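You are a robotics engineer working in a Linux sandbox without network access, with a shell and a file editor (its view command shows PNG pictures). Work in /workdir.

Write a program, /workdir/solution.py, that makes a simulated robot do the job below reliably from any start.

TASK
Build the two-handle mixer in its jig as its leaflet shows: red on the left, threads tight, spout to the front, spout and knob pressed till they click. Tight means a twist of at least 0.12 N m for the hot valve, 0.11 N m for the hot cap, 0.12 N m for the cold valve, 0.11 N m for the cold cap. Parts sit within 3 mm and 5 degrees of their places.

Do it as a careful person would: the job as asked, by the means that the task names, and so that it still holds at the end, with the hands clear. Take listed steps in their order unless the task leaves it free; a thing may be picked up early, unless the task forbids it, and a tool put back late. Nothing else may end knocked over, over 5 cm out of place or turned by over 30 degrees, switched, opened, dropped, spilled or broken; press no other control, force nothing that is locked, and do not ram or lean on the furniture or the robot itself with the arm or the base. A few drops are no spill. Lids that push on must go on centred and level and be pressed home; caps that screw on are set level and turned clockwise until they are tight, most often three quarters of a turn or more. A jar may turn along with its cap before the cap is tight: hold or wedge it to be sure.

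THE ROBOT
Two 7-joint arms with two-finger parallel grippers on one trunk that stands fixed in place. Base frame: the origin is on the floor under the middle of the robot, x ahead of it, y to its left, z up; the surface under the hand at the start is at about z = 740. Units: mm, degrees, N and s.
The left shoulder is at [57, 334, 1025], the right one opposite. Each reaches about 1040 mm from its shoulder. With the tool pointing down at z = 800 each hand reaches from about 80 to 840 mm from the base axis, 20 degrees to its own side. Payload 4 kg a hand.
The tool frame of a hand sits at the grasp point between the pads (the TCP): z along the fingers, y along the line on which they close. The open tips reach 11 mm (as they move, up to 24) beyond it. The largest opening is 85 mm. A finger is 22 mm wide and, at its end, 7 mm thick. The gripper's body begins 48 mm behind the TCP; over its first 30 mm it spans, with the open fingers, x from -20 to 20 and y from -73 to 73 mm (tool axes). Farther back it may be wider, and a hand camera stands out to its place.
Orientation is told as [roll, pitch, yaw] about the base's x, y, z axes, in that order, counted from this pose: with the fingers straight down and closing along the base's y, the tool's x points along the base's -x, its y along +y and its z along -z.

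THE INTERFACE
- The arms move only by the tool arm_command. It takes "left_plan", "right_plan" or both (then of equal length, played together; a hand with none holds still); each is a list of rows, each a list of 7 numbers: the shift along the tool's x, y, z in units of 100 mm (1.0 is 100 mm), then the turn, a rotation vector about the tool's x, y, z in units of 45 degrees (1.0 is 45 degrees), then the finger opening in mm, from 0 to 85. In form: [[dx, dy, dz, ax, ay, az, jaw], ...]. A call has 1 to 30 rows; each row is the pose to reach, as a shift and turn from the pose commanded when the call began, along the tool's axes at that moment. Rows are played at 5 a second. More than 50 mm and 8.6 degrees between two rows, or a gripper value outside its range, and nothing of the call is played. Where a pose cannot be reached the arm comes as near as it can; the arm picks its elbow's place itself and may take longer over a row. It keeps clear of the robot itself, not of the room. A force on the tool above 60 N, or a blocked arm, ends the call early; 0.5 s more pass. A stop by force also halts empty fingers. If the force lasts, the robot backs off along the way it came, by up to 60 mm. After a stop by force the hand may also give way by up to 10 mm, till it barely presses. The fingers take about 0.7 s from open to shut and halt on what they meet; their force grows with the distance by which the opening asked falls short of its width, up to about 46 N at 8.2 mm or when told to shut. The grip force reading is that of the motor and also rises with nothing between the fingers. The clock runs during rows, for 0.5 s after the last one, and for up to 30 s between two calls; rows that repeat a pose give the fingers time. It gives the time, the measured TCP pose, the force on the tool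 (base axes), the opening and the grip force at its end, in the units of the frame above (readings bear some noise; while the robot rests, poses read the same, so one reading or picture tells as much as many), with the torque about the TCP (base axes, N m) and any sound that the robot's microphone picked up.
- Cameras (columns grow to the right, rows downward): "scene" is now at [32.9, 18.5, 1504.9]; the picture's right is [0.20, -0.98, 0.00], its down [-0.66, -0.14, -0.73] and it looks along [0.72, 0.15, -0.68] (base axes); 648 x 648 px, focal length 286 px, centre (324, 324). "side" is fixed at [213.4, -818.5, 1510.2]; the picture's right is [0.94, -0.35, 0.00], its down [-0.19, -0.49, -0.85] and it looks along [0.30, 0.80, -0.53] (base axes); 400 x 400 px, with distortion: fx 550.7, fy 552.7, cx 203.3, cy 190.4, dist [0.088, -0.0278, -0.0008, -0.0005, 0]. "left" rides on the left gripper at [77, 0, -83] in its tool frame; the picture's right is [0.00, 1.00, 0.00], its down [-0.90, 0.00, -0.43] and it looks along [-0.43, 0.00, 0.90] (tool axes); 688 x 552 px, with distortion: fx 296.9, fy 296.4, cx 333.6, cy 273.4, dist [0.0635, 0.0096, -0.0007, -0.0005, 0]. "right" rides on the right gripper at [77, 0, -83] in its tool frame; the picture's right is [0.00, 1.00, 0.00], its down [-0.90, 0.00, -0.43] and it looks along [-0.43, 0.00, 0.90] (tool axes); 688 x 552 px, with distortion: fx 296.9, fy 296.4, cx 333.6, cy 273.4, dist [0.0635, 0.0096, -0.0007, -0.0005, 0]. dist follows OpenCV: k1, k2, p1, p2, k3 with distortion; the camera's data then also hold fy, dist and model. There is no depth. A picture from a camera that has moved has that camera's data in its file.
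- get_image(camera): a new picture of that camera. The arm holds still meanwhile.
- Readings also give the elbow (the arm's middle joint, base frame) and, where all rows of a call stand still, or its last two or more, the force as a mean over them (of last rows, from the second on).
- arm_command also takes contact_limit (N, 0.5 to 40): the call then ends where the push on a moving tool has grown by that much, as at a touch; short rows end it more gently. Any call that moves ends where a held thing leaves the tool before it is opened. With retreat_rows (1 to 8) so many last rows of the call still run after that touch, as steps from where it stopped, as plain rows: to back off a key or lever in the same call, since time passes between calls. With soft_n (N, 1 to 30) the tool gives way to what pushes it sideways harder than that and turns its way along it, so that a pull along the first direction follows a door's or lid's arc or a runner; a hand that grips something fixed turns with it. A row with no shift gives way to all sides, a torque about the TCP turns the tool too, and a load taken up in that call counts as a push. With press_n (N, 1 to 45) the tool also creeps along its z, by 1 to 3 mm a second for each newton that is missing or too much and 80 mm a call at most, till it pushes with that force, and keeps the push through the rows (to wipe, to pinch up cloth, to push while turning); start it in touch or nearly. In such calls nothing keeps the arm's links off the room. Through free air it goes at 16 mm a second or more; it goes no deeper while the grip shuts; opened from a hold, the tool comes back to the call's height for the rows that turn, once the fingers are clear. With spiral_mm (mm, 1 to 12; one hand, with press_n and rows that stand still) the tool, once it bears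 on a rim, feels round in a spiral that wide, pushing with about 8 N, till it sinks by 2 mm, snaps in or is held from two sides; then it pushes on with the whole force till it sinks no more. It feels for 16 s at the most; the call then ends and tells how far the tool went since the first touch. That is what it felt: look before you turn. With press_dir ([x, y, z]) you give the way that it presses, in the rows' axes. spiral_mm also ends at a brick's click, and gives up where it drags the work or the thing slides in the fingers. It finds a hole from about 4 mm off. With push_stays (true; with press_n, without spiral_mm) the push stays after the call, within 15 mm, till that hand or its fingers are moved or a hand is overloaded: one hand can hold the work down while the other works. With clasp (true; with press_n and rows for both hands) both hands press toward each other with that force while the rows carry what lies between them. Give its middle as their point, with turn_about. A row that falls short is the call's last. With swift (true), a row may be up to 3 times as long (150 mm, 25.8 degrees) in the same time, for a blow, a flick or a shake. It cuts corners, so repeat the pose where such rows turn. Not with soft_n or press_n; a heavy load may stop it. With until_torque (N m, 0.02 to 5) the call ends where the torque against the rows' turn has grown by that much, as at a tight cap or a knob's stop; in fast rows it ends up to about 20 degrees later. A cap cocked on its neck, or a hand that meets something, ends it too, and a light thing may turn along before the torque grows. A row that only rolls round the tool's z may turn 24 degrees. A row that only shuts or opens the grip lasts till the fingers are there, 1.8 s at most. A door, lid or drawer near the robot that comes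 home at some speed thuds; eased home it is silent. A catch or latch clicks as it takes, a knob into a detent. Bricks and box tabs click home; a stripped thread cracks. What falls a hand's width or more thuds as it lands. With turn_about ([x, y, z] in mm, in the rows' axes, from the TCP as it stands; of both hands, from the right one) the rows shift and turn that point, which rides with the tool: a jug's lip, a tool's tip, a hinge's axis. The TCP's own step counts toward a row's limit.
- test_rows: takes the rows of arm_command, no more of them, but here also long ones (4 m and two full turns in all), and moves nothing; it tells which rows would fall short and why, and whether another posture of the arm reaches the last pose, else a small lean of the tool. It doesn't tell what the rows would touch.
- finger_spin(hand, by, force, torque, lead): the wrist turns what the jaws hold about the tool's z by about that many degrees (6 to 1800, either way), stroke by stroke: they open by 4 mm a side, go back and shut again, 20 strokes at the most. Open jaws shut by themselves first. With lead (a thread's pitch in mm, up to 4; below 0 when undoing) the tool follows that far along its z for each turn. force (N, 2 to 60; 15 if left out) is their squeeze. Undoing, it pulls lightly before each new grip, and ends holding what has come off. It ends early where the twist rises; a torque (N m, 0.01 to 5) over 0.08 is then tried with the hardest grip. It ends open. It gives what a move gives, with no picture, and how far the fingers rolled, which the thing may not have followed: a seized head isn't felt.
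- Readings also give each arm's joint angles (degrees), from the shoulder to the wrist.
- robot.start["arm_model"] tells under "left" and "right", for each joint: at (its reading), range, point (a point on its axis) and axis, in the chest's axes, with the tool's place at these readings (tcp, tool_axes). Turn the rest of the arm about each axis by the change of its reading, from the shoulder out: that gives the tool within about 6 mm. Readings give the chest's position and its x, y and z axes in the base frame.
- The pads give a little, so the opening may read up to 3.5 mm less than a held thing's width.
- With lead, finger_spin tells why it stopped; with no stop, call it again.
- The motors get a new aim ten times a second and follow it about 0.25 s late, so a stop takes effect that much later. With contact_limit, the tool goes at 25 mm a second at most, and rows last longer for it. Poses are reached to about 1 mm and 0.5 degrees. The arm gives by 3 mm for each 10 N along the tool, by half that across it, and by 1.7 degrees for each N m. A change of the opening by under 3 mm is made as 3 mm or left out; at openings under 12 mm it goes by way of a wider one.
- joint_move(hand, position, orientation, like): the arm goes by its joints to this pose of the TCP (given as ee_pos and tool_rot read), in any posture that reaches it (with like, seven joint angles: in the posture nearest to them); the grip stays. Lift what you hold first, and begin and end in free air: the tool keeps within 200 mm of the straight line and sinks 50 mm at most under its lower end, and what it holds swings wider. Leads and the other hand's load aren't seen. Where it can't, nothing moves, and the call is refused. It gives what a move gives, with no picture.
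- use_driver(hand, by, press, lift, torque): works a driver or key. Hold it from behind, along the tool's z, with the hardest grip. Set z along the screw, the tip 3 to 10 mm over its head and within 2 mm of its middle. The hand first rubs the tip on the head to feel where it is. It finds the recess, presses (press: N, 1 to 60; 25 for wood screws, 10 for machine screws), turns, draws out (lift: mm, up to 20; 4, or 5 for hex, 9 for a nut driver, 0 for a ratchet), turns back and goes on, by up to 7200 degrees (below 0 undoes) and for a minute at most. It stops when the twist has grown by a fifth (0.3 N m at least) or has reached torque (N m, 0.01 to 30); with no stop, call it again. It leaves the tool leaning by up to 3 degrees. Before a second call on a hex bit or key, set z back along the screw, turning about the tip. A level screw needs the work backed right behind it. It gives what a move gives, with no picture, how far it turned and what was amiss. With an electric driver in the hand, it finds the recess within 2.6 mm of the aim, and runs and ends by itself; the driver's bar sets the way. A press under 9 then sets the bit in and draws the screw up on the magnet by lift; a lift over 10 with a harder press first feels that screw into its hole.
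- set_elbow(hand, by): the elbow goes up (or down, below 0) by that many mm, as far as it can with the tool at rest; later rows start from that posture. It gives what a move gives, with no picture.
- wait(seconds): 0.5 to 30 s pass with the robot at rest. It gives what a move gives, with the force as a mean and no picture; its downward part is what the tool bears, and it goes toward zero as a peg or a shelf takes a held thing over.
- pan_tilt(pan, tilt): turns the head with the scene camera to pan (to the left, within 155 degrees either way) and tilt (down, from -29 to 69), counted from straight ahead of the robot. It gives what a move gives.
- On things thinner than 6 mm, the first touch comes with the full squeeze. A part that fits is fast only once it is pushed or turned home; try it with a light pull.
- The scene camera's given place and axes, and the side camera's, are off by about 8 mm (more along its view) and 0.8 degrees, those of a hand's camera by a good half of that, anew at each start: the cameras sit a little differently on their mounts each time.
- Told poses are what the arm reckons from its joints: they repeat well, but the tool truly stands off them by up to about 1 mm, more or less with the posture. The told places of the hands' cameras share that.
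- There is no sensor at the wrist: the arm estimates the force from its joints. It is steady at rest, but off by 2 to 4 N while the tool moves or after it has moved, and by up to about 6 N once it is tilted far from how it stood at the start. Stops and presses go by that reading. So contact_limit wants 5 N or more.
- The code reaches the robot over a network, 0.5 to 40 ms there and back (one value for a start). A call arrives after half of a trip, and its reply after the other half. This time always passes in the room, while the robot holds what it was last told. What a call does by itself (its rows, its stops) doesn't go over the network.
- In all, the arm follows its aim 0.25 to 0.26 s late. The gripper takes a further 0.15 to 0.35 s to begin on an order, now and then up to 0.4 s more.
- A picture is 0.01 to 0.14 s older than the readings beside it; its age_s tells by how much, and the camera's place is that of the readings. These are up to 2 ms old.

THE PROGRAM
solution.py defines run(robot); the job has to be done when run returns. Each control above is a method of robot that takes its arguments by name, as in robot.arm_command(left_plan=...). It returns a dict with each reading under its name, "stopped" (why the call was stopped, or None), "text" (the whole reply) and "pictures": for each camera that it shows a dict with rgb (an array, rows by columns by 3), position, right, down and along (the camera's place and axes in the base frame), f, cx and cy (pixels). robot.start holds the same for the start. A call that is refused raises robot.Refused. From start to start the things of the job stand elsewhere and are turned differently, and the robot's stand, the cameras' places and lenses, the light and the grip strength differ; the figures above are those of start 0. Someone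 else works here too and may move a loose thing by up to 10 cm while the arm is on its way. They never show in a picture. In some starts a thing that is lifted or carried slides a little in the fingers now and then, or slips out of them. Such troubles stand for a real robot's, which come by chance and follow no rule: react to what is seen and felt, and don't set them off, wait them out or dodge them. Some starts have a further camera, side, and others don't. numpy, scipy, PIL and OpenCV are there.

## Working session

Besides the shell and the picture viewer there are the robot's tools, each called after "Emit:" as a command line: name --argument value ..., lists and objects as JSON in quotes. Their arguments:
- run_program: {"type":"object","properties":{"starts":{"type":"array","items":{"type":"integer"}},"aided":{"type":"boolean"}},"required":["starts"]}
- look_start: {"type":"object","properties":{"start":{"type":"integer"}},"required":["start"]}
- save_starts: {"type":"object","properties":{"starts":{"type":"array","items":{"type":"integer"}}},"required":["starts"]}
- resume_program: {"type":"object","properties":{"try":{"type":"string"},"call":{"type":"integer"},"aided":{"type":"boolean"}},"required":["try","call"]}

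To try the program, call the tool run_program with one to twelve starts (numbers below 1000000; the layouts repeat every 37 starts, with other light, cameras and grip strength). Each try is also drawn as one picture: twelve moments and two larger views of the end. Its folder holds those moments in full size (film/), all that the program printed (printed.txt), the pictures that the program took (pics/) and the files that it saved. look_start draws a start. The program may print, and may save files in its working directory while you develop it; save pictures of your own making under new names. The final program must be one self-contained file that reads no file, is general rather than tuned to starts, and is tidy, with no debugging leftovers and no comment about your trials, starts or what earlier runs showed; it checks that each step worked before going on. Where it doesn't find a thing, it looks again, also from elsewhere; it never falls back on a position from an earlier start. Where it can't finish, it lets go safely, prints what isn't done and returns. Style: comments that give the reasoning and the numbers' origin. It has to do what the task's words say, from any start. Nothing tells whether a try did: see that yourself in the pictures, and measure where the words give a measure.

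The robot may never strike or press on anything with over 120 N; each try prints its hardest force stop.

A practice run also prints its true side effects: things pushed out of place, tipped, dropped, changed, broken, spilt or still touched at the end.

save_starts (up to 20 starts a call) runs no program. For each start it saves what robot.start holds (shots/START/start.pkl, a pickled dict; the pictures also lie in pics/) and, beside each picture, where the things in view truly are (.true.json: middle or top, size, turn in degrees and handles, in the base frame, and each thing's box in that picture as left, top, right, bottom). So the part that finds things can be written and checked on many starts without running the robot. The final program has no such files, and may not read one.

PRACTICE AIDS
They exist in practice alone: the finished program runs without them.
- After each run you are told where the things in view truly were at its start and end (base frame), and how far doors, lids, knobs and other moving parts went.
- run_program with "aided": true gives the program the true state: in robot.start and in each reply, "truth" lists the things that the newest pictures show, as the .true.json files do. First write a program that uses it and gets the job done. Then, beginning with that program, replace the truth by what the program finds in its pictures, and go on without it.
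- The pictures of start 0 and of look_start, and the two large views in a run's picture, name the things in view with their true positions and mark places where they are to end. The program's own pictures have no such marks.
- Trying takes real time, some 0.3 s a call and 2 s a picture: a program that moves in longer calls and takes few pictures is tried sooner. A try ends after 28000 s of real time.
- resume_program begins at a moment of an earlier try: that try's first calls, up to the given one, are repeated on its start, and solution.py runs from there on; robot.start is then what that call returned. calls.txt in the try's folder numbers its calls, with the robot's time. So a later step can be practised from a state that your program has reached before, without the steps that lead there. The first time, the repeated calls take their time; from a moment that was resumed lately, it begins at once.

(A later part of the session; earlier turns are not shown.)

```bash
cd /workdir; sed -n 1,320p src/h_job.py
```

```text
# ------------------------------------------------------------------------------------------
# The job.
# ------------------------------------------------------------------------------------------
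ATTEMPTS = 12
# Where the hands look for parts, in the work frame: the first five cover the board.
LOOKOUTS = [(-90, 250), (90, 250), (-110, 0), (-90, -250), (90, -250),
            (55, 45), (55, -45), (150, 0), (-260, 150), (-260, -150),
            (-100, 450), (-100, -450), (100, 450), (100, -450)]
TWIST = 0.35  # N m: the torque reading wanders by up to 0.3 while the wrist turns


class Job:
    def __init__(self, robot):
        self.readings = dict(robot.start)
        self.arms = [Arm(robot, self.readings, name) for name in ("left", "right")]
        self.scene = None
        self.busy = None      # the arm that isn't parked
        self.load = None      # what it holds, in the tool's frame
        self.origin = None    # the tool's pose and the grip with which that was taken
        self.last_seen = {}   # where each kind of part went missing
        self.trying = []      # the poses at which the present attempt has looked, taken and put
        self.turned = {}      # how far each threaded part has been turned
        self.fast = set()     # the parts that are tight or have clicked
        self.done = []

    @property
    def held(self):
        """What the hand holds, in the base frame, as a list of one or none."""
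        return [self.load.at(self.busy.pose @ self.load.pose)] if self.load else []

    # Getting about.
    def go(self, arm, tool):
        if self.busy is not arm or (arm.contorted and not self.load):
            self.park()
        self.busy = arm
        travel(arm, self.scene, tool, self.load)

    def park(self):
        """The arm's posture depends on the way it came: its elbow drifts outward over time, and a
        hand that has leant far may come back with its wrist bent the wrong way round."""
        arm, self.busy = self.busy, None
        if not arm:
            return
        try:
            travel(arm, self.scene, arm.parking)
            if arm.reading("elbow")[2] > 1400 and not arm.contorted:
                return
        except Trouble:  # a move by the joints may sink 50 mm, so it begins over everything
            arm.play(arm.way(arm.aim, arm.within_reach(raised(arm.aim, HIGHEST_WAY - arm.aim[2, 3]))))
        print("unwind", arm.name)  # DEV
        arm.unwind()

    def look_at(self, point, distance, count, arms=None, subject=None):
        views = []
        stops = viewpoints(arms or self.arms, self.scene, point, distance, count, subject)
        for arm, tool in sorted(stops, key=lambda stop: stop[0].roll(stop[1])):
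            if self.busy is not arm:
                self.park()
            arm.jaw = OPEN
            self.go(arm, tool)
            self.trying.append(tool)
            views.append(arm.look())
        return views

    def look_closely(self, thing, arm=None):
        """Two views from near by, taken with this arm if it can."""
        where = thing.centre, 45 + thing.shape.radius, 2
        return (arm and self.look_at(*where, [arm], thing)) or self.look_at(*where, None, thing)

    # Finding things.
    def survey(self):
        """Find the board with the head, then calibrate each hand's camera on it and look for
        the parts."""
        for arm in self.arms:
            arm.move(arm.parking)
            arm.rest_posture = arm.reading("joint angles")
        for pan, nod in ((0, 42), (20, 36), (-20, 36), (0, 55)):
            self.arms[0].call("pan_tilt", pan=pan, tilt=nod)
            work = find_board(View(self.arms[0].call("get_image", camera="scene")["pictures"]["scene"]))
            if work is None:
                continue
            self.scene = scene = Scene(work)
            views = []
            for arm in self.arms:
                own = self.look_at(apply(scene.work, PORT_TOP * Z), 130, 5, [arm])
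                for x, y in LOOKOUTS[:5]:
                    if (y + 1) * arm.side > 0:
                        own += self.look_at(apply(scene.work, (x, y, 0)), 200, 2, [arm])
                fit = calibrate(arm, scene, own)
                print("calibrated", arm.name, round(fit, 2), scene.work[:3, 3])  # DEV
                if fit < 0.45:  # a true fit gives 0.55 or more
                    break
                views += own
            else:
                search(self.missing(), scene, views)
                print("missing", self.missing())  # DEV
                return
            self.park()
        raise Trouble("the board wasn't found")

    def missing(self):
        kinds = [step.kind for step in STEPS if step.name not in self.scene.mounted]
        for thing in self.scene.loose:
            kinds.remove(thing.kind)
        return kinds

    def lose(self, part, point):
        self.scene.loose = [thing for thing in self.scene.loose if thing.tag is not part.tag]
        self.last_seen[part.kind] = point

    def find(self, step):
        """The part for the step. One that isn't known is sought where it was last, then all over."""
        scene, views = self.scene, []
        last = self.last_seen.get(step.kind, scene.work[:3, 3]) * [1, 1, 0] + scene.work[2, 3] * Z
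        places = sorted(apply(scene.work, np.c_[LOOKOUTS, np.zeros(len(LOOKOUTS))]),
                        key=lambda place: np.linalg.norm(place - last))
        for place, count in [(last, 3)] + [(place, 2) for place in places]:
            if step.kind not in self.missing():
                break
            # A ring stands in for whatever may lie there, to get views past the body.
            views = views[-5:] + self.look_at(place, 190, count, None, Thing("ring", shifted(*place)))
            for thing in list(scene.loose):
                near = views_of(thing.sample, views, scene.things(thing), 3)
                if len(near) > 1 and likeness(refine(thing, near), near, scene.things()) < LIKELY / 2:
                    self.lose(thing, thing.centre)
            self.seek_on_seat(step, views)
            if step.name in scene.mounted:
                return None
            search(self.missing(), scene, views)
        parts = [thing for thing in scene.loose if thing.kind == step.kind]
        if not parts:
            scene.mirages = []
            raise Lost(f"the {step.name} wasn't found")
        seat = apply(scene.work, (step.x, step.y, step.home))
        return min(parts, key=lambda part: np.linalg.norm((part.centre - seat)[:2]))

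    def seated(self, step):
        """The step's mounted part, in the base frame."""
        return self.scene.placed(self.scene.mounted[step.name])[0]

    def on_seat(self, step, views, heights):
        """The step's part fitted over its seat from these heights above home, how far above home
        it is, and its likeness."""
        scene, others = self.scene, self.scene.things() + self.held
        part = self.seated(step) if step.name in scene.mounted else Thing(step.kind, None)
        leans = [np.eye(4)]
        if step.kind in ("rod", "knob"):
            leans += [turned_about(ROD_PIVOT, apply(turned(Z, side), X), ROD_LEAN)
                      for side in range(0, 360, 45)]
        poses = [scene.work @ lean @ shifted(step.x, step.y, step.home + height) @ spin
                 for lean in leans for height in heights
                 for spin in spins(step.kind, PERIOD.get(step.kind, 0))]
        play = 0.5 if step.kind in ("rod", "knob", "spout") else 0.1
        rise = 0.3 if step.kind == "rod" else 2
        part = best_fit(part, poses, views, others, spread=(play, play, rise, 2 * play, 2 * play, 5))
        return part, part.pose[2, 3] - scene.work[2, 3] - step.home, likeness(part, views, others)

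    def seek_on_seat(self, step, views):
        """A part that was let go over its seat may have got there, or be stuck on the way."""
        seat = Thing(step.kind, self.scene.work @ shifted(step.x, step.y, step.home))
        views = views_of(seat.sample[seat.sample[:, 2] > seat.centre[2]], views, [], 3)
        if len(views) > 1:
            part, height, score = self.on_seat(step, views, np.arange(0, step.entry - step.home + 3, 3))
            if score > 1.2 * LIKELY and height < step.proud + 2:
                self.mount(step, part)
            elif score > 1.2 * LIKELY:
                self.scene.loose.append(part)

    def mount(self, step, part):
        """Note the part as sitting on its seat. Only rod, knob and spout have play to lean."""
        seen = inv(self.scene.work) @ part.pose
        height = step.home + step.proud * (step.name not in self.fast)
        pose = shifted(step.x, step.y, height) @ turned(Z, heading(seen[:3, 0]))
        if step.kind in ("rod", "knob"):
            top = apply(seen, part.shape.high[2] * Z)
            lean = turned_about(ROD_PIVOT, rotation_vector(swing(Z, top - ROD_PIVOT)))
            pose = lean @ pose
            if step.kind == "knob":
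                self.scene.mounted["rod"].pose = lean @ shifted(step.x, step.y, ROD_FOOT)
        elif step.kind == "spout":
            pose = raised(seen, height - seen[2, 3])
        self.scene.mounted[step.name] = part.at(pose)

    def measure(self, step, views=None):
        """Refit a mounted part, from near by if the views leave a doubt. Returns how far above
        home it is."""
        for views in (views, None):
            views = views or self.look_closely(self.seated(step))
            track(self.scene, views)
            part, height, score = self.on_seat(step, views, {0, step.proud})
            print("measure", step.name, round(height, 1), round(score, 2), "off", apply(inv(self.scene.work), part.centre)[:2] - (step.x, step.y), "yaw", round(heading(part.pose[:3, 0]), 1), self.scene.work[:2, 3])  # DEV
            if score > 0.7 * LIKELY and height < step.proud + 2.5:
                self.mount(step, part)
                return height
        del self.scene.mounted[step.name]
        self.lose(part, part.centre)
        raise Trouble(f"the {step.name} isn't on its seat")

    # Carrying.
    def bring(self, step, part):
        """Take the part to its seat, or to where it can be taken better."""
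        scene = self.scene
        plan, _ = plan_step(self.arms, scene, part, step, self.arms)
        views = self.look_closely(part, plan and plan.arm)
        self.last_seen.setdefault(part.kind, part.centre)
        part = relocate(part, scene, views)
        if not part:
            raise Trouble(f"the {step.name} isn't where it was")
        # The arm that has looked shares its errors with the pictures, so it has the first turn.
        for arm in sorted(self.arms, key=lambda arm: arm is not self.busy):
            plan, direct = plan_step(self.arms, scene, part, step, [arm])
            if plan:
                break
        else:
            scene.loose.remove(part)
            scene.mirages.append(part)
            raise Trouble(f"the hands can't get at the {step.name}")
        print("plan", step.name, direct, arm.name, round(plan.cost, 1), part.centre, round(tilt(part.pose)), "lean", round(angle((plan.take @ plan.grasp)[:3, 2], -Z)), round(angle((plan.put @ plan.grasp)[:3, 2], -Z)))  # DEV
        goal = self.pick(part, plan, views)
        if direct:
            self.come_forward(arm)
            self.insert(step, plan, goal)
        else:
            self.set_down(arm, plan.put @ plan.grasp, plan.grip)

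    def reach_in(self, arm, tool):
        """The last of the way to a grasp. A touch just short of it is the table under the tips."""
        self.trying.append(tool)
        arm.move(backed_off(tool, 22))
        short = arm.feel(tool)
        if short > 3.5:
            raise Trouble("something is in the fingers' way")
        if short > 1.2:
            arm.move(backed_off(arm.aim, 1))

    @staticmethod
    def grasp(arm, grip, name, jaw=0):
        arm.grip(jaw)
        if not grip.narrow - 3.5 < arm.gap < grip.wide + 2:  # the pads give by up to 3.5 mm
            raise Trouble(f"the {name} isn't between the fingers")

    def let_go(self, arm, grip):
        """Open well clear of the part, as far as its neighbours allow, and back away. Pads that
        spring open give it a twist, so they first ease off in steps, which takes 12 mm or more."""
        points = self.scene.obstacles()
        for more in (-1, 3.2, 3.2) if arm.gap > 13 else ():
            arm.grip(arm.gap + more)

        def roomy(boxes):
            return floor_clearance(self.scene, arm.pose, boxes) > 2 and all(
                hand_clearance(backed_off(arm.pose, back), boxes[:4], points) > 5
                for back in (0, 15, 30, APPROACH))

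        openings = [grip.wide + more for more in (24, 18, 13) if roomy(hand_boxes(grip.wide + more))]
        arm.grip(max(openings + [grip.wide + grip.play]))
        arm.move(backed_off(arm.aim, APPROACH), 15)

    def pick(self, part, plan, views):
        """Take the part and lift it. Returns the pose that the plan is to give it."""
        scene, arm, grip = self.scene, plan.arm, plan.grip
        arm.jaw = grip.wide + grip.play
        self.go(arm, backed_off(plan.take @ plan.grasp, APPROACH))
        view, others = arm.look(), scene.things(part)
        seen = settled(refine(part, views + [view], others, (2, 2, 2, 2, 2, 2), (3, 2, 1.5)), scene)
        fit = agreement(refine(seen, [view], others, (0.3,) * 6, (3, 2)), [view], others)
        print("  before", round(fit, 2), seen.centre - part.centre)  # DEV
        self.lose(part, part.centre)
        if fit < 0.12:  # bare board gives about 0.05
            raise Trouble(f"the {part.kind} has been moved")
        tool = seen.pose @ inv(part.pose) @ plan.take @ plan.grasp
        self.reach_in(arm, tool)
        self.grasp(arm, grip, part.kind)
        x, _, z = (inv(arm.pose) @ tool)[:3, 3]
        held = inv(plan.take @ plan.grasp) @ part.pose
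        if grip is HANDLE_GRIP:  # its arms centre it on the pads
            x = 0
        if grip is VALVE_GRIP:  # the pads turn the hexagon to their liking
            held = inv(plan.grasp) @ turned(Z, 30 if arm.gap < 24 else 0)
        self.load, self.origin = Thing(part.kind, shifted(x, 0, z) @ held), (tool, grip)
        out = way_out(scene, seen)
        if out[2] < LIFT - 1:
            arm.feel(arm.within_reach(shifted(*out) @ arm.aim))
        arm.move(arm.within_reach(raised(arm.aim, LIFT)), 12)
        return plan.put @ plan.grasp @ held

    def come_forward(self, arm):
        """The hands can hardly get at the strip behind the jig, so a part from the back of the
        board is carried round beside the jig and not over that strip."""
        x, y, _ = apply(inv(self.scene.work) @ arm.aim, self.load.centre)
        shift = self.scene.work[:3, :3] @ (-x, np.copysign(max(180 - abs(y), 0), y), 0)
        via = shifted(*shift) @ arm.aim
        if x > 70 and arm.effort(via) < np.inf and room_gauge(arm, self.scene, self.load)(via) > 10:
            self.go(arm, via)

    def lower(self, arm, tool, near, may_search=True):
        """Feel down to this pose or a little beyond, and round the rim if that is in the way.
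        Returns whether the tool ends near the pose."""
        self.trying.append(tool)
        at_rest = arm.push
        short = arm.feel(raised(tool, -2)) - 2
        print("  lower", round(short, 1))  # DEV
        if short > near and may_search:
            arm.spiral()
            arm.ease(at_rest)
            short = arm.feel(raised(arm.aim, tool[2, 3] - 2 - arm.aim[2, 3])) - 2
            print("  spiral", round(short, 1), arm.pose[:3, 3] - tool[:3, 3])  # DEV
        arm.ease(at_rest)
        return short <= near

    def sight_rod(self, arm):
        """The rod's tip as it stands now: it may topple in its guide at any time. The knob in the
        hand would hide it, so the camera steps aside."""
        aside = arm.aim[:3, :3] @ (25 * CAMERA_DOWN)
        arm.move(arm.within_reach(shifted(*aside * np.sign(aside[2])) @ arm.aim))
        rod, _, score = self.on_seat(ROD, [arm.look()], [0])
        print("  rod", round(score, 2), apply(inv(self.scene.work) @ rod.pose, 95 * Z), "was", apply(self.scene.mounted["rod"].pose, 95 * Z))  # DEV
        if score > 0.7 * LIKELY:
            self.mount(ROD, rod)
```

```bash
cd /workdir; sed -n 320,622p src/h_job.py
```

```text
            self.mount(ROD, rod)
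        return apply(self.seated(ROD).pose, rod.shape.high[2] * Z)

    def insert(self, step, plan, goal):
        """Lower the held part onto its seat, let go, and look that it is there. Two parts can't
        feel round for their places: the knob would drag the rod along, so it is aimed anew, and
        the rod would swing in the pads, so it is tried at six points round the first."""
        scene, arm, goal = self.scene, plan.arm, inv(self.scene.work) @ goal
        depth = step.entry - goal[2, 3]
        near = np.clip(depth - 13, 3.5, 16)  # a part that is 13 mm on slides the rest by itself
        for attempt in range({"knob": 3, "rod": 7}.get(step.kind, 2)):
            self.go(arm, raised(scene.work @ goal, depth + HOVER) @ inv(self.load.pose))
            track(scene, [arm.look()], self.held)
            seat = scene.work @ goal
            if step.kind == "knob":
                seat = shifted(*(self.sight_rod(arm) - seat[:3, 3])[:2]) @ seat
            if step.kind == "rod" and attempt:  # its guide catches it from 1.5 mm off
                seat = shifted(*apply(turned(Z, 60 * attempt), 2.5 * X)) @ seat
            tool = seat @ inv(self.load.pose)
            arm.move(raised(tool, depth + HOVER - 2))
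            if self.lower(arm, tool, near, step.kind not in ("knob", "rod")):
                break
            arm.move(raised(arm.aim, tool[2, 3] + depth + HOVER - arm.aim[2, 3]), 12)
        else:
            raise Trouble(f"the {step.name} won't go in")
        part, self.load = self.load, None
        self.mount(step, part.at(scene.work @ shifted(step.x, step.y, step.home)
                                 @ turned(Z, heading(goal[:3, 0]))))
        self.let_go(arm, plan.grip)
        self.measure(step, None if step.kind in ("rod", "spout") else [arm.look()])

    def set_down(self, arm, tool, grip):
        self.go(arm, raised(tool, LIFT))
        self.lower(arm, tool, 7)
        part, self.load = self.load, None
        self.last_seen[part.kind] = apply(arm.pose, part.centre)
        self.let_go(arm, grip)

    def recover(self):
        """Leave the hand empty and in free air. A part that it still holds goes back to where it
        was taken or, failing that, straight down."""
        arm = self.busy
        if self.load and arm.gap > 2.5:
            with suppress(Trouble):
                arm.move(arm.within_reach(raised(arm.aim, 20)), 10)
                if arm.gap > 2.5:  # by now, fingers that have lost it are shut
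                    return self.set_down(arm, *self.origin)
        if self.load and arm.gap > 2.5:
            with suppress(Trouble):
                arm.feel(raised(arm.aim, TABLE_TOP - arm.aim[2, 3]))
        if self.load:
            self.last_seen[self.load.kind], self.load = arm.pose[:3, 3], None
        if arm:
            with suppress(Trouble):
                arm.grip(max(arm.jaw, arm.gap + 14))
                arm.move(arm.within_reach(backed_off(arm.aim, APPROACH)), 10)
            if arm.contorted:
                with suppress(Trouble):
                    self.park()

    # Making parts fast.
    def screw(self, step):
        """Turn the part clockwise, stroke by stroke, till the thread's end stops it."""
        scene, grip = self.scene, GRIPS[step.kind][0]
        part = scene.mounted[step.name]
        hexagon = grip is VALVE_GRIP
        home = shifted(step.x, step.y, step.home) @ turned(Z, heading(part.pose[:3, 0]))
        arm, grasp, stroke = plan_turning(
            self.arms, scene, part.at(scene.work @ home), grip,
            range(30, 360, 60) if hexagon else range(0, 360, 20), 60 if hexagon else 10, 300)
        print("screw", step.name, arm.name, stroke, round(angle(grasp[:3, 2], -Z)))  # DEV
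        opening, length = grip.wide + grip.play, 360 * step.proud / step.pitch
        total, stops = self.turned.get(step.name, 0), []
        most = max(total, length) + 360

        def tool(turn, total):
            height = max(1 - total / length, 0) * step.proud
            return raised(scene.work @ home, height) @ turned(Z, -turn) @ grasp

        def between(start, end):
            return np.linspace(start, end, int(abs(end - start) / ROW_TURN) + 2)[1:]

        def twist(start, end, **options):
            """Returns how far into the stroke the hand got, and whether the torque stopped it."""
            stopped = arm.play([tool(turn, total + turn) for turn in between(start, end)], **options)
            if stopped and "torque" not in stopped:
                raise Trouble(f"the {arm.name} arm stopped: {stopped}")
            across = (inv(scene.work @ home) @ arm.pose @ inv(grasp))[:3, 0]
            print("  stroke", round(total + wrap(-heading(across) - stroke / 2) + stroke / 2), "stopped" if stopped else "", arm.gap)  # DEV
            return wrap(-heading(across) - stroke / 2) + stroke / 2, bool(stopped)

        def valve_stroke():
            """A tight valve's corners pry the fingers apart, which takes 0.22 N m or more: a
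            squeeze of 20 N on 11 mm. Near the thread's end the hand goes in short bits, lest the
            pads jump a corner."""
            self.grasp(arm, grip, step.name, grip.narrow - 5)
            width, made, stopped, free_run = arm.gap, 0, False, length - 20 - total
            while made < stroke - 3 and arm.gap < width + 1:
                width = min(width, arm.gap)
                if made < free_run - 10 and not stopped:
                    made, stopped = twist(made, min(free_run, stroke), until_torque=TWIST)
                else:
                    made, stopped = twist(made, min(made + 10, stroke))
            return made, arm.gap >= width + 1

        def cap_stroke():
            """The joints' friction may end a turn too, but not three times in a row."""
            self.grasp(arm, grip, step.name)
            made = 0
            while made < stroke - 5:
                made, stopped = twist(made, stroke, until_torque=TWIST)
                stops.extend([total + made] * stopped)
                if len(stops) > 2 and stops[-1] - stops[-3] < 70:
                    return made, True
            return made, False

        def next_stroke(made):
            arm.grip(opening)
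            arm.follow([tool(turn, total) for turn in between(made, 0)])

        arm.jaw = opening
        self.go(arm, backed_off(tool(0, total), APPROACH))
        track(scene, [arm.look()])
        self.reach_in(arm, tool(0, total))
        while True:
            made, tight = valve_stroke() if hexagon else cap_stroke()
            total = self.turned[step.name] = total + made
            if tight or total > most:
                break
            next_stroke(made)
        if tight and not hexagon:
            # A stopped hand swings back a little and may undo the cap or the valve under it, so
            # the last turn runs its course. The pads slip at about 0.3 N m: well over what is
            # asked, and too little to harm a thread.
            next_stroke(made)
            self.grasp(arm, grip, step.name)
            twist(0, 30)
        arm.grip(opening)
        arm.move(backed_off(arm.aim, APPROACH), 15)
        # If the stop didn't come where the thread ends, the part's height has to tell.
        if not (tight and abs(total - length) < 120) and self.measure(step) > 1.2:
            raise Trouble(f"the {step.name} isn't tight")
        self.fast.add(step.name)
        self.mount(step, self.seated(step))

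    def click(self, step, arm):
        """Press harder and harder till the click is heard. Small steps of force let pads that
        begin to slip go only a few millimetres."""
        at_rest, point = arm.push, apply(arm.pose, tip_reach(arm.gap) * Z)
        for force in range(12, 46, 3):
            stopped = arm.press(force, point)
            sunk = point[2] - apply(arm.pose, tip_reach(arm.gap) * Z)[2]
            print("  press", force, arm.reading("ft_force"), apply(arm.pose, tip_reach(arm.gap) * Z) - point, self.readings.get("clicked"))  # DEV
            if self.readings["clicked"]:
                self.fast.add(step.name)
            if self.readings["clicked"] or stopped or sunk > 5:
                break
        arm.ease(at_rest)

    def press_knob(self, step):
        """The knob clicks only while it is straight on the rod, and a push on its top cocks it
        unless the pushing face is level. So the pads hold it; they pass on 23 to 31 N. If that
        is too little, the flat of the shut fingers takes over."""
        self.hold_knob(step)
        if step.name not in self.fast:
            arm, tool = plan_knob_press(self.arms, self.scene, self.seated(step))
            arm.jaw = 0
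            self.go(arm, raised(tool, 25))
            arm.move(raised(tool, 8))
            arm.feel(raised(tool, -3))
            self.click(step, arm)
            arm.move(raised(arm.aim, LIFT), 15)
            self.measure(step)

    def hold_knob(self, step):
        """Take the knob, stand the rod upright by it, and press it if it hasn't clicked yet."""
        knob = self.seated(step)
        upright = turned_about(apply(self.scene.work, ROD_PIVOT),
                               rotation_vector(swing(knob.pose[:3, 2], Z)))
        plan = plan_move(self.arms, self.scene, knob,
                         Berths(spun(upright @ knob.pose, range(0, 360, 10)), 0, 1))
        if not plan:
            return
        arm, grip, tool = plan.arm, plan.grip, plan.take @ plan.grasp
        print("hold knob", arm.name, round(plan.cost, 1), round(tilt(knob.pose), 1), "lean", round(angle(tool[:3, 2], -Z)))  # DEV
        arm.jaw = grip.wide + grip.play
        self.go(arm, backed_off(tool, APPROACH))
        self.reach_in(arm, tool)
        self.grasp(arm, grip, step.name)
        arm.move(upright @ tool, 2)
        self.mount(step, knob.at(upright @ knob.pose))
        if step.name not in self.fast:
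            self.click(step, arm)
        self.let_go(arm, grip)
        self.measure(step)

    def stand_up_rod(self, step):
        for _ in range(3):
            if tilt(self.seated(step).pose) > ROD_LEAN / 2:
                self.hold_knob(step)

    def press_spout(self, step):
        """Held from above at the start of its bend, the spout follows the hand's turn and is
        pressed along its axis. It is turned to the front first: once home it is stiff."""
        scene, spout, grip = self.scene, self.seated(step), SPOUT_TOP_GRIP
        height = step.home + step.proud * (step.name not in self.fast)
        front = scene.work @ shifted(step.x, step.y, height) @ turned(Z, 180)
        off = self.swivel(step)
        arm, grasp = plan_spout_press(self.arms, scene, spout, (front, front @ turned(Z, off)))
        print("spout", arm.name, round(off), round(angle(grasp[:3, 2], -Z)))  # DEV
        arm.jaw = grip.wide + grip.play
        tool = front @ turned(Z, off) @ grasp
        self.go(arm, backed_off(tool, APPROACH))
        self.reach_in(arm, tool)
        self.grasp(arm, grip, step.name)
        arm.follow([front @ turned(Z, turn) @ grasp
                    for turn in np.linspace(off, 0, int(abs(off) / 5) + 2)[1:]])
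        self.mount(step, spout.at(front))
        if step.name not in self.fast:
            self.click(step, arm)
        self.let_go(arm, grip)
        self.measure(step)

    def swivel(self, step):
        """How far the mounted part is turned from pointing to the front."""
        return wrap(heading(self.scene.mounted[step.name].pose[:3, 0]) - 180, PERIOD[step.kind])

    def check_square(self, step):
        """A handle may turn a little as it settles; once seated it turns only with its valve, so
        one that is askew has to come off again."""
        if abs(self.swivel(step)) > 3.5:
            self.measure(step)
        if abs(self.swivel(step)) > 4.5:
            self.scene.loose.append(self.seated(step))
            del self.scene.mounted[step.name]
            raise Trouble(f"the {step.name} is askew")

    def install(self, step):
        self.readings["clicked"], searches = False, 0
        self.scene.mirages, self.scene.tried = [], []
        for attempt in range(ATTEMPTS):
            self.trying = []
            try:
                part = step.name not in self.scene.mounted and self.find(step)
                if part:
                    self.bring(step, part)
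                if step.name not in self.scene.mounted:
                    continue
                if step.pitch:
                    self.screw(step)
                if step.kind == "handle" and attempt < 3:
                    self.check_square(step)
                if step.clicks and step.name not in self.fast:
                    (self.press_knob if step.kind == "knob" else self.press_spout)(step)
                    if step.name not in self.fast:
                        raise Trouble(f"the {step.name} didn't click")
                if step.kind == "knob":
                    self.stand_up_rod(step)
                if step.kind == "spout" and abs(self.swivel(step)) > 3:
                    self.press_spout(step)
                    raise Trouble("the spout didn't point to the front")
                self.last_seen.pop(step.kind, None)
                self.done.append(step.name)
                return
            except Trouble as trouble:
                print(f"{step.name}: {trouble}")
                self.scene.tried += self.trying
                self.recover()
                searches += isinstance(trouble, Lost)
                if searches == 2:
                    break
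        raise Trouble(f"gave up on the {step.name}")

    def inspect(self):
        """A last look at all that shows of the mixer; the valves are under their shrouds."""
        views = self.look_at(apply(self.scene.work, 110 * Z), 130, 4)
        for step in STEPS[2:]:
            try:
                self.measure(step, views)
                if step.kind == "knob":  # the spout's click may have toppled the rod
                    self.stand_up_rod(step)
            except Trouble as trouble:
                print(f"{step.name}: {trouble}")
                self.recover()
            if step.name not in self.scene.mounted:
                self.done.remove(step.name)


def run(robot):
    job = Job(robot)
    try:
        job.survey()
        for step in STEPS:
            job.install(step)
        job.inspect()
    except Exception as trouble:  # whatever it is, the hands are to let go
        print(__import__("traceback").format_exc())  # DEV
        print(f"Stopped: {trouble}.")
        job.recover()
    with suppress(Trouble):
        job.park()
    left = [step.name for step in STEPS if step.name not in job.done]
    print(f"Not done: {', '.join(left)}." if left else "The mixer is built.")
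```

```bash
cd /workdir; cat lg.sh; ./lg.sh 034_start12 "plan hot handle" 40 2
```

```text
#!/bin/bash
# lg.sh run first last: the calls of a try (first may be a pattern; then last is a count of lines)
if [[ $2 =~ ^[0-9]+$ ]]; then awk -v a=$2 -v b=$3 '/^[0-9]/{n=$1} n>=a && n<=b' runs/$1/log.txt; else grep -m1 -B${4:-0} -A$3 "$2" runs/$1/log.txt; fi | grep -v "get_image\|^##" | sed "s/ q\[.*\] e\[[^]]*\]//; s/ w[0-9]* / /; s/ t[0-9.]* / /; s/arm_c/c/; s/{'contact_limit': 8.0}/feel/; s/{'until_torque': 0.35}/tq/; s/{'press_n': \([0-9]*\)}/P\1/; s/(\(left\|right\) hand)//; s/the force on the tool changed.*/touch/; s/the torque grew.*/torque/; s/stopped in //; s/; the commanded.*//; s/  */ /g" | cut -c1-170
208 L c17 [635.6,304.6,830.5] [15.2,0.4,-93.0] F[-2.6,-0.6,0.2] T0.14 g85.0 
# plan hot handle True left 3.5 [654.3 302.5 760.1] 0 lean 15 15
210 L c10 [639.5,299.4,816.5] [-0.1,15.3,-168.1] F[-1.2,-0.7,0.4] T0.26 g48.4 
# before 0.59 [ 0.2 -0. 0. ]
212 L c1 [644.0,300.5,799.6] [-0.1,15.0,-168.9] F[-1.6,-0.9,-0.4] T0.47 g48.4 
213 L c3 feel [648.7,301.9,778.5] [-0.1,15.0,-168.8] F[-1.9,-2.0,0.1] T0.39 g48.4 
214 L c1 [648.5,301.8,780.2] [-0.1,14.7,-168.9] F[-4.7,-2.0,3.9] T0.27 g32.8 
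215 L c3 [648.8,301.4,814.2] [-0.1,14.9,-168.9] F[-1.1,-3.1,-0.8] T0.33 g32.8 
216 L c14 [596.6,206.2,914.6] [0.2,15.2,135.1] F[-0.8,0.0,0.9] T0.35 g32.8 
218 L c1 [596.8,206.3,913.6] [0.2,15.2,135.2] F[-1.1,0.2,0.4] T0.36 g32.8 
219 L c4 feel [596.6,205.4,884.5] [-0.1,14.9,135.1] F[-1.8,-1.7,1.3] T0.4 g32.8 ['row 4 : touch
220 L c2 feel [596.6,205.4,884.4] [-0.1,14.9,135.0] F[-1.2,-1.3,1.2] T0.36 g32.8 ['row 2 : touch
# lower 8.3
221 L c1 [596.6,205.9,885.2] [0.0,15.1,134.5] F[-2.9,-3.4,1.2] T0.62 g33.5 
222 L c1 [596.8,206.2,884.5] [0.1,15.0,134.6] F[-1.6,-2.8,-0.1] T0.69 g37.1 
223 L c1 [597.2,206.0,884.1] [0.1,14.9,134.6] F[-0.8,-2.5,-1.7] T0.72 g40.2 
224 L c1 [597.1,206.1,884.2] [0.1,14.9,134.6] F[-3.0,-0.8,-1.0] T0.52 g64.7 
225 L c3 [589.8,214.3,923.5] [0.1,15.0,134.6] F[-1.5,-1.1,-1.2] T0.31 g64.7 
# measure hot handle 1.0 0.48 off [-0. -0.] yaw -2.8 [600.3 151. ]
227 L c13 [651.1,2.6,834.4] [-0.2,-0.1,60.8] F[-1.5,0.3,-1.0] T0.25 g84.6 
229 L c23 [651.3,2.1,834.5] [0.0,-0.1,-118.9] F[-0.9,-1.7,-1.8] T0.4 g84.6 
# plan cold handle True left 2.7 [653. 2.6 760.3] 0 lean 0 0
231 L c6 [652.9,2.8,816.8] [0.2,0.1,-163.0] F[-2.4,-0.1,-0.5] T0.3 g48.0 
# before 0.57 [ 0. -0.1 -0.2]
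233 L c1 [653.5,2.8,800.0] [0.0,-0.1,-161.4] F[0.9,-2.0,-0.6] T0.19 g48.0 
234 L c3 feel [652.7,2.7,777.0] [0.0,-0.1,-161.4] F[-0.8,-2.7,-2.3] T0.26 g48.0 
235 L c1 [652.7,2.5,776.7] [0.0,0.0,-161.9] F[-1.1,-1.9,-1.7] T0.21 g32.4 
236 L c3 [652.7,2.7,811.7] [0.0,0.0,-161.9] F[-1.7,-2.2,-1.6] T0.41 g32.0 
237 L c13 [600.9,100.3,911.7] [0.0,0.2,135.1] F[-2.5,-1.5,1.2] T0.38 g32.0 
239 L c1 [600.8,100.5,909.3] [0.0,0.1,135.2] F[-2.2,-1.0,1.1] T0.35 g32.0 
240 L c4 feel [600.3,99.8,872.8] [0.0,0.1,134.7] F[-1.1,-1.4,4.3] T0.32 g32.0 
# lower 0.2
241 L c1 [600.1,99.6,872.7] [0.0,0.1,134.7] F[-0.3,-1.9,0.5] T0.32 g32.8 
242 L c1 [600.1,99.6,872.6] [0.0,0.1,134.7] F[-0.6,-2.0,1.1] T0.28 g33.9 
243 L c1 [600.2,99.7,872.7] [0.0,0.1,134.7] F[-1.0,-2.2,0.6] T0.28 g37.1 
```

```bash
cd /workdir; grep -n -E "^# (measure (rod|knob)|hold knob|  rod|plan (rod|knob)|  press)" runs/034_start24/log.txt; for s in 4 10 12 16 18 19 20 23 24; do echo == $s; grep -E "^# (DROP|[a-z ]+: |plan .*False|Stopped|Traceback)" runs/034_start$s/log.txt; tail -n 1 runs/034_start$s/calls.txt | cut -c1-80; done
```

```text
537:# plan rod True right 1.5 [ 829.4 -199.3  797.6] 0 lean 20 20
557:# measure rod -0.0 0.6 off [ 0.5 -0.1] yaw -0.2 [699.5 -49.6]
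562:# plan knob True right 3.0 [ 729.8 -309.6  760.3] 0 lean 15 15
574:#   rod 0.52 [ 34.1  -0.2 134.5] was [ 34.5  -0.2 134.5]
584:# measure knob 1.2 0.59 off [ 0.2 -0.2] yaw -0.0 [699.8 -50. ]
585:# hold knob right 3.5 0.1 lean 15
592:#   press 12 [-1.1 -0.5 10.3] [-0.   0.8 -0.5] False
594:#   press 15 [-0.6  0.6 14.7] [ 0.9  0.1 -0.3] False
596:#   press 18 [-1.   0.3 16.8] [ 0.  -0.  -0.6] False
598:#   press 21 [-0.5  1.3 20.7] [ 0.4 -0.  -0.7] False
600:#   press 24 [-0.8  0.3 24.3] [-0.8  0.1 -1.8] True
613:# measure knob 0.3 0.85 off [ 0.3 -0.3] yaw 0.3 [699.7 -49.7]
676:#   press 12 [ 1.1  4.  10.8] [-0.1 -0.  -0.7] False
678:#   press 15 [ 1.8  3.5 15.4] [-0.2  0.3 -0.8] False
680:#   press 18 [ 1.5  3.6 17.6] [-0.1  0.2 -0.8] False
682:#   press 21 [ 0.8  3.8 20.7] [-0.1  0.2 -0.9] False
684:#   press 24 [ 5.1  3.5 23.7] [ 1.5  0.9 -1.3] True
713:# measure rod 0.0 0.59 off [-1.4 -0.1] yaw -0.1 [699.5 -49.9]
714:# measure knob 0.1 0.79 off [-3.5  0.8] yaw -0.0 [699.5 -49.9]
== 4
# hot valve: the hot valve has been moved
# plan hot handle False right 8.8 [707.4 155.9 759.9] 0 lean 45 45
# hot handle: no clear way for the right hand
543 1248.6 s arm_command
== 10
# cold shroud: the part slipped out of the fingers
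# plan hot handle False left 5.3 [672.4 264.1 759.3] 0 lean 32 32
# hot handle: the part slipped out of the fingers
# knob: the knob isn't where it was
572 1286.4 s arm_command
== 12
509 1161.0 s arm_command
== 16
509 1182.0 s arm_command
== 18
# cold shroud: the part slipped out of the fingers
# knob: the part slipped out of the fingers
547 1203.5 s arm_command
== 19
# plan hot valve False right 4.9 [455.  -70.1 751.1] 90 lean 10 0
537 1206.5 s arm_command
== 20
# hot handle: the handle has been moved
550 1187.9 s arm_command
== 23
# hot valve: the hot valve isn't where it was
526 1186.9 s arm_command
== 24
583 1259.7 s arm_command
```

```bash
cd /workdir; sed -n 696,730p runs/034_start24/log.txt | cut -c1-200; tail -n 30 runs/034_start24/printed.txt | cut -c1-200; ls runs/034_start24
```

```text
573 t1206.3 w2080 R arm_c14  [603.2,-25.4,1023.2] [25.0,-2.1,-110.4] F[-1.3,1.2,1.0] T0.16 g84.8 q[28,38,-24,64,40,75,14] e[292,-213,1356] 
574 get_image 'taken'
# measure spout -1.5 0.63 off [-42.5   1. ] yaw 179.0 [699.5 -49.7]
575 t1214.2 w2089 R arm_c24  [677.0,-130.4,960.1] [-28.4,-29.8,121.3] F[-1.2,0.6,-0.7] T-0.14 g84.8 q[-13,45,-26,74,-26,52,-56] e[346,-400,1326] 
576 get_image 'taken'
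577 t1217.0 w2092 R arm_c10  [669.0,-63.7,986.2] [-10.6,11.0,157.8] F[-0.7,0.3,0.7] T-0.04 g84.8 q[17,42,-14,60,11,65,-51] e[328,-252,1340] 
578 get_image 'taken'
579 t1220.4 w2095 R arm_c14  [649.7,-26.1,977.5] [24.9,-1.9,-111.6] F[-1.5,2.0,1.5] T0.14 g84.8 q[28,45,-20,60,40,71,16] e[323,-195,1324] 
580 get_image 'taken'
581 t1224.2 w2098 R arm_c16  [668.5,-64.2,985.3] [10.9,-10.6,-22.0] F[-0.7,1.3,0.3] T-0.16 g84.8 q[4,48,-47,59,38,70,115] e[370,-315,1310] 
582 get_image 'taken'
# measure hot shroud 0.4 0.52 off [-0.1  0. ] yaw 0.2 [699.5 -49.9]
# measure cold shroud 0.5 0.53 off [0.1 0. ] yaw -1.2 [699.5 -49.9]
# measure hot handle -0.4 0.46 off [-0.  0.] yaw -0.6 [699.5 -49.9]
# measure cold handle -0.5 0.41 off [-0.  0.] yaw 1.2 [699.5 -49.9]
# measure hot cap 0.5 0.74 off [-0.   0.1] yaw 0.3 [699.5 -49.9]
# measure cold cap 0.4 0.7 off [-0.1  0.1] yaw -0.2 [699.5 -49.9]
# measure rod 0.0 0.59 off [-1.4 -0.1] yaw -0.1 [699.5 -49.9]
# measure knob 0.1 0.79 off [-3.5  0.8] yaw -0.0 [699.5 -49.9]
# measure ring -1.7 0.48 off [-0.1  0. ] yaw 0.1 [699.5 -49.9]
# measure spout -1.7 0.67 off [-42.4   0.8] yaw 179.0 [699.5 -49.9]
583 t1259.7 w2170 R arm_c24  [339.1,-429.3,990.9] [0.1,0.0,179.9] F[-0.4,2.0,2.8] T0.07 g84.8 q[-36,3,-17,115,1,62,18] e[72,-346,1445] 
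# The mixer is built.
The mixer is built. | cpu 223s 339MB
calls.txt
film
film.png
log.txt
pics
printed.txt
solution.py
tape.pkl
```

```bash
cd /workdir; cat t63.py; python t63.py 034_start24 "knob" 470 583 2>&1 | tail -40; ./lg.sh 034_start24 495 575
```

```text
from dev import *
run=sys.argv[1]; name=sys.argv[2]; a,b=int(sys.argv[3]),int(sys.argv[4])
f=open(f'runs/{run}/tape.pkl','rb'); n=0; last=None
while f.peek(1) and n<=b:
    nm,kw,r=pickle.load(f)
    if n>=a and nm=='get_image':
        for t in r.get('truth',[]):
            if name in t['name']: print(n,{k:v for k,v in t.items() if k not in('box','name','size','handles')})
    n+=1
472 {'centre': [733.0, -50.0, 905.0], 'yaw': -165.0, 'tilt': 0, 'foot_top_z': [895.0, 915.0]}
474 {'centre': [709.0, -54.0, 909.0], 'yaw': -165.0, 'tilt': 0, 'foot_top_z': [899.0, 919.0]}
482 {'centre': [734.0, -50.0, 887.0], 'yaw': -164.0, 'tilt': 0, 'foot_top_z': [877.0, 897.0]}
502 {'centre': [735.0, -50.0, 886.0], 'yaw': -164.0, 'tilt': 0, 'foot_top_z': [876.0, 896.0]}
504 {'centre': [735.0, -50.0, 886.0], 'yaw': -164.0, 'tilt': 0, 'foot_top_z': [876.0, 896.0]}
507 {'centre': [735.0, -50.0, 886.0], 'yaw': -164.0, 'tilt': 0, 'foot_top_z': [876.0, 896.0]}
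509 {'centre': [735.0, -50.0, 886.0], 'yaw': -164.0, 'tilt': 0, 'foot_top_z': [876.0, 896.0]}
511 {'centre': [735.0, -50.0, 886.0], 'yaw': -164.0, 'tilt': 0, 'foot_top_z': [876.0, 896.0]}
517 {'centre': [734.0, -50.0, 886.0], 'yaw': -164.0, 'tilt': 0, 'foot_top_z': [876.0, 896.0]}
525 {'centre': [734.0, -50.0, 886.0], 'yaw': -164.0, 'tilt': 0, 'foot_top_z': [876.0, 896.0]}
527 {'centre': [734.0, -50.0, 886.0], 'yaw': -164.0, 'tilt': 0, 'foot_top_z': [876.0, 896.0]}
529 {'centre': [734.0, -50.0, 886.0], 'yaw': -164.0, 'tilt': 0, 'foot_top_z': [876.0, 896.0]}
531 {'centre': [734.0, -50.0, 886.0], 'yaw': -164.0, 'tilt': 0, 'foot_top_z': [876.0, 896.0]}
538 {'centre': [734.0, -50.0, 886.0], 'yaw': -164.0, 'tilt': 0, 'foot_top_z': [876.0, 896.0]}
548 {'centre': [734.0, -50.0, 886.0], 'yaw': -164.0, 'tilt': 0, 'foot_top_z': [876.0, 896.0]}
550 {'centre': [734.0, -50.0, 886.0], 'yaw': -164.0, 'tilt': 0, 'foot_top_z': [876.0, 896.0]}
572 {'centre': [731.0, -49.0, 886.0], 'yaw': -163.0, 'tilt': 2, 'foot_top_z': [876.0, 896.0]}
574 {'centre': [731.0, -49.0, 886.0], 'yaw': -163.0, 'tilt': 2, 'foot_top_z': [876.0, 896.0]}
576 {'centre': [731.0, -49.0, 886.0], 'yaw': -163.0, 'tilt': 2, 'foot_top_z': [876.0, 896.0]}
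578 {'centre': [731.0, -49.0, 886.0], 'yaw': -163.0, 'tilt': 2, 'foot_top_z': [876.0, 896.0]}
580 {'centre': [731.0, -49.0, 886.0], 'yaw': -163.0, 'tilt': 2, 'foot_top_z': [876.0, 896.0]}
582 {'centre': [731.0, -49.0, 886.0], 'yaw': -163.0, 'tilt': 2, 'foot_top_z': [876.0, 896.0]}
495 R c1 [730.6,-50.3,898.8] [0.0,15.2,-168.5] F[-1.7,0.3,4.7] T-0.03 g14.8 
496 R c1 [730.3,-51.1,896.0] [0.1,15.0,-168.5] F[-0.5,-0.2,2.0] T0.06 g14.8 
497 R c1 [730.3,-51.1,896.1] [0.1,15.0,-168.5] F[-0.4,-0.2,2.4] T0.06 g18.4 
498 R c1 [730.3,-51.1,896.0] [0.1,15.0,-168.5] F[-0.6,-0.2,2.4] T0.06 g21.6 
499 R c1 [730.3,-51.1,896.0] [0.1,15.0,-168.5] F[-0.5,-0.2,2.4] T0.06 g39.6 
500 R c3 [720.3,-52.5,934.8] [0.1,15.0,-168.5] F[0.3,0.4,1.3] T-0.06 g39.6 
501 R c13 [727.5,-73.3,939.3] [-16.6,-19.2,115.7] F[-1.3,0.4,0.2] T-0.01 g84.8 
503 R c14 [720.2,-55.8,943.3] [0.1,14.8,-157.0] F[0.2,-0.5,0.8] T0.13 g84.8 
# measure knob 0.3 0.85 off [ 0.3 -0.3] yaw 0.3 [699.7 -49.7]
505 R c14 [340.8,-430.2,989.0] [0.0,0.0,-179.7] F[0.9,-0.4,1.0] T-0.01 g84.8 
506 L c12 [730.5,288.5,824.2] [0.3,0.2,86.1] F[-1.1,1.9,1.7] T-0.03 g85.2 
508 L c23 [731.0,288.3,825.4] [0.1,-0.2,-93.8] F[-1.8,3.0,0.7] T0.06 g85.2 
# plan ring True left 6.7 [731.1 288.5 757.2] 0 lean 10 10
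510 L c2 [730.0,278.5,815.2] [0.0,10.1,-92.7] F[-1.7,1.4,1.4] T0.02 g50.0 
# before 0.54 [ 0.2 0.1 -0.2]
512 L c1 [730.6,282.1,797.9] [0.0,10.1,-92.7] F[-0.3,1.4,0.7] T0.08 g50.0 
513 L c3 feel [730.3,285.3,776.5] [0.0,10.1,-92.7] F[-1.7,1.4,2.0] T0.06 g50.0 
514 L c1 [730.4,285.2,776.7] [0.0,10.2,-92.7] F[-1.2,1.7,1.9] T0.09 g41.6 
515 L c3 [730.8,284.9,811.7] [0.0,10.2,-92.7] F[-0.6,1.3,0.0] T0.14 g41.6 
516 L c28 [697.7,-47.4,900.0] [0.0,10.0,125.0] F[0.1,3.8,0.6] T-0.04 g41.6 
518 L c1 [697.2,-47.0,897.3] [0.1,9.9,125.0] F[-0.5,2.9,0.7] T-0.01 g41.6 
519 L c6 feel [698.5,-47.1,837.4] [0.0,9.9,125.0] F[0.8,2.8,0.7] T-0.06 g41.6 
# lower -2.3
520 L c1 [698.8,-46.9,837.8] [0.0,9.9,125.0] F[0.5,3.1,0.5] T-0.06 g41.2 
521 L c1 [697.6,-46.7,837.9] [0.0,9.9,125.0] F[-0.9,1.6,0.1] T-0.06 g44.0 
522 L c1 [697.6,-46.7,837.9] [0.0,9.9,125.0] F[-0.9,1.6,0.1] T-0.06 g47.2 
523 L c1 [697.6,-46.7,838.0] [0.0,9.9,125.0] F[-0.9,1.6,0.1] T-0.06 g50.0 
524 L c3 [694.0,-41.2,877.4] [0.0,9.9,125.0] F[-1.4,3.2,1.3] T-0.01 g50.0 
# measure ring -0.1 0.36 off [-0. 0.] yaw -0.0 [700. -49.2]
526 L c13 [765.8,82.8,941.1] [-28.1,-29.5,83.1] F[0.6,1.4,1.9] T0.06 g85.2 
528 L c16 [781.2,151.7,961.0] [0.2,25.1,165.8] F[-0.6,3.4,-0.4] T-0.15 g85.2 
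# plan spout True left 4.9 [839.4 137. 832.6] 3 lean 40 40
530 L c7 [806.2,96.6,887.2] [4.4,39.8,-175.2] F[0.0,1.8,0.8] T-0.16 g32.0 
# before 0.59 [ 0.1 -0.4 -0.3]
532 L c1 [818.2,95.9,873.4] [4.4,40.0,-175.1] F[0.3,4.0,1.6] T-0.44 g32.0 
533 L c3 feel [832.1,95.6,856.3] [4.3,40.0,-175.1] F[-1.0,2.7,2.9] T-0.31 g32.0 
534 L c1 [832.0,95.5,856.3] [4.4,40.0,-175.1] F[-0.9,2.5,3.3] T-0.3 g18.0 
535 L c3 [831.2,94.9,890.7] [4.4,39.9,-175.1] F[-0.6,1.9,-1.3] T-0.09 g18.0 
536 L c5 [692.3,95.4,890.8] [4.5,39.8,-175.1] F[-0.4,4.1,0.0] T-0.35 g18.0 
537 L c14 [692.7,-52.8,950.8] [0.2,40.2,-150.0] F[1.7,1.0,-0.8] T0.15 g18.0 
539 L c1 [694.7,-52.0,948.2] [0.1,40.2,-150.0] F[-0.6,0.4,0.8] T0.11 g18.0 
540 L c4 feel [694.6,-52.6,915.7] [0.1,40.2,-150.1] F[-0.6,1.0,3.9] T0.22 g18.0 
# lower -0.4
541 L c1 [694.7,-52.2,914.1] [0.3,40.2,-149.9] F[-2.2,3.3,2.5] T-0.13 g18.0 
542 L c1 [694.8,-52.2,914.2] [0.3,40.2,-149.9] F[-1.9,3.2,3.2] T-0.1 g20.8 
543 L c1 [694.7,-52.1,914.1] [0.3,40.2,-149.9] F[-2.0,3.2,3.0] T-0.11 g24.0 
544 L c1 [694.8,-52.1,914.2] [0.3,40.2,-149.9] F[-1.7,2.8,3.1] T-0.1 g42.0 
545 L c3 [672.3,-65.3,944.8] [0.3,40.2,-149.9] F[-1.4,1.9,2.6] T0.07 g42.0 
546 L c16 [339.3,430.2,990.8] [0.0,0.0,179.9] F[-1.2,0.8,2.5] T0.0 g42.0 
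547 R c13 [669.3,-69.4,1023.1] [-16.5,-19.2,119.9] F[0.0,1.1,-0.6] T-0.12 g84.8 
549 R c14 [649.1,-29.5,1032.2] [-0.1,15.3,-152.7] F[-1.2,0.1,0.6] T0.09 g84.8 
# measure spout -1.3 0.58 off [-21.4 38. ] yaw 119.4 [699.6 -50.1]
# spout left -61 20
551 R c13 [339.8,-429.9,990.2] [0.0,0.1,-179.9] F[-0.3,0.1,2.1] T0.01 g84.8 
552 L c17 [693.3,-37.7,985.6] [0.2,19.8,119.6] F[0.0,2.9,-0.5] T-0.18 g34.0 
553 L c1 [696.4,-42.4,969.4] [0.1,19.8,119.6] F[-0.5,2.3,1.5] T-0.16 g34.0 
554 L c3 feel [699.5,-49.6,948.4] [0.2,19.8,119.6] F[-1.0,2.1,2.1] T0.03 g34.0 
555 L c1 [699.5,-49.4,948.3] [-0.3,20.0,119.5] F[-0.2,2.0,2.0] T-0.08 g18.0 
556 L c13 [699.5,-49.5,949.1] [-0.2,20.3,-179.7] F[2.5,4.7,3.1] T-0.12 g17.6 
557 L c6 P12 [699.4,-49.4,948.4] [0.0,20.4,179.9] F[1.1,4.0,10.8] T-0.02 g18.0 
# press 12 [ 1.1 4. 10.8] [-0.1 -0. -0.7] False
558 L c6 P15 [699.2,-49.0,948.3] [0.2,20.6,-180.0] F[1.8,3.5,15.4] T0.01 g17.6 
# press 15 [ 1.8 3.5 15.4] [-0.2 0.3 -0.8] False
559 L c6 P18 [699.2,-49.0,948.2] [0.3,20.7,-180.0] F[1.5,3.6,17.6] T-0.01 g17.6 
# press 18 [ 1.5 3.6 17.6] [-0.1 0.2 -0.8] False
560 L c6 P21 [699.2,-49.0,948.1] [0.3,20.8,180.0] F[0.8,3.8,20.7] T-0.02 g18.0 
# press 21 [ 0.8 3.8 20.7] [-0.1 0.2 -0.9] False
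561 L c6 P24 [700.6,-48.3,947.6] [0.4,21.3,-179.9] F[5.1,3.5,23.7] T-0.03 g17.6 ['heard: snap']
# press 24 [ 5.1 3.5 23.7] [ 1.5 0.9 -1.3] True
562 L c3 [702.7,-48.2,947.4] [0.3,20.7,-179.9] F[3.5,5.8,13.2] T-0.1 g17.6 
563 L c2 [703.5,-48.6,947.3] [0.2,20.3,-179.9] F[4.0,6.0,7.6] T-0.12 g17.6 
564 L c1 [703.7,-48.6,947.2] [0.2,20.3,-179.9] F[3.1,6.4,5.6] T-0.11 g17.6 
565 L c1 [703.1,-48.5,946.6] [0.3,20.1,-180.0] F[-2.0,3.6,1.8] T-0.13 g18.0 
566 L c1 [703.4,-48.7,947.4] [0.3,20.1,-180.0] F[-0.4,0.6,1.7] T0.03 g21.6 
567 L c1 [703.3,-48.7,947.4] [0.3,20.1,-180.0] F[-0.5,0.6,1.6] T0.03 g24.4 
568 L c1 [703.4,-48.7,947.4] [0.3,20.1,-180.0] F[-0.5,0.6,1.6] T0.03 g42.4 
569 L c3 [687.8,-52.0,981.6] [0.3,20.1,-180.0] F[0.2,1.2,0.9] T0.05 g42.4 
570 L c18 [338.2,429.9,992.9] [-0.1,-0.1,-179.9] F[-0.6,2.0,1.2] T0.05 g42.4 
571 R c12 [624.2,-65.3,1031.5] [-10.5,10.3,159.4] F[-1.4,0.7,-1.5] T-0.17 g84.8 
573 R c14 [603.2,-25.4,1023.2] [25.0,-2.1,-110.4] F[-1.3,1.2,1.0] T0.16 g84.8 
# measure spout -1.5 0.63 off [-42.5 1. ] yaw 179.0 [699.5 -49.7]
575 R c24 [677.0,-130.4,960.1] [-28.4,-29.8,121.3] F[-1.2,0.6,-0.7] T-0.14 g84.8 
```

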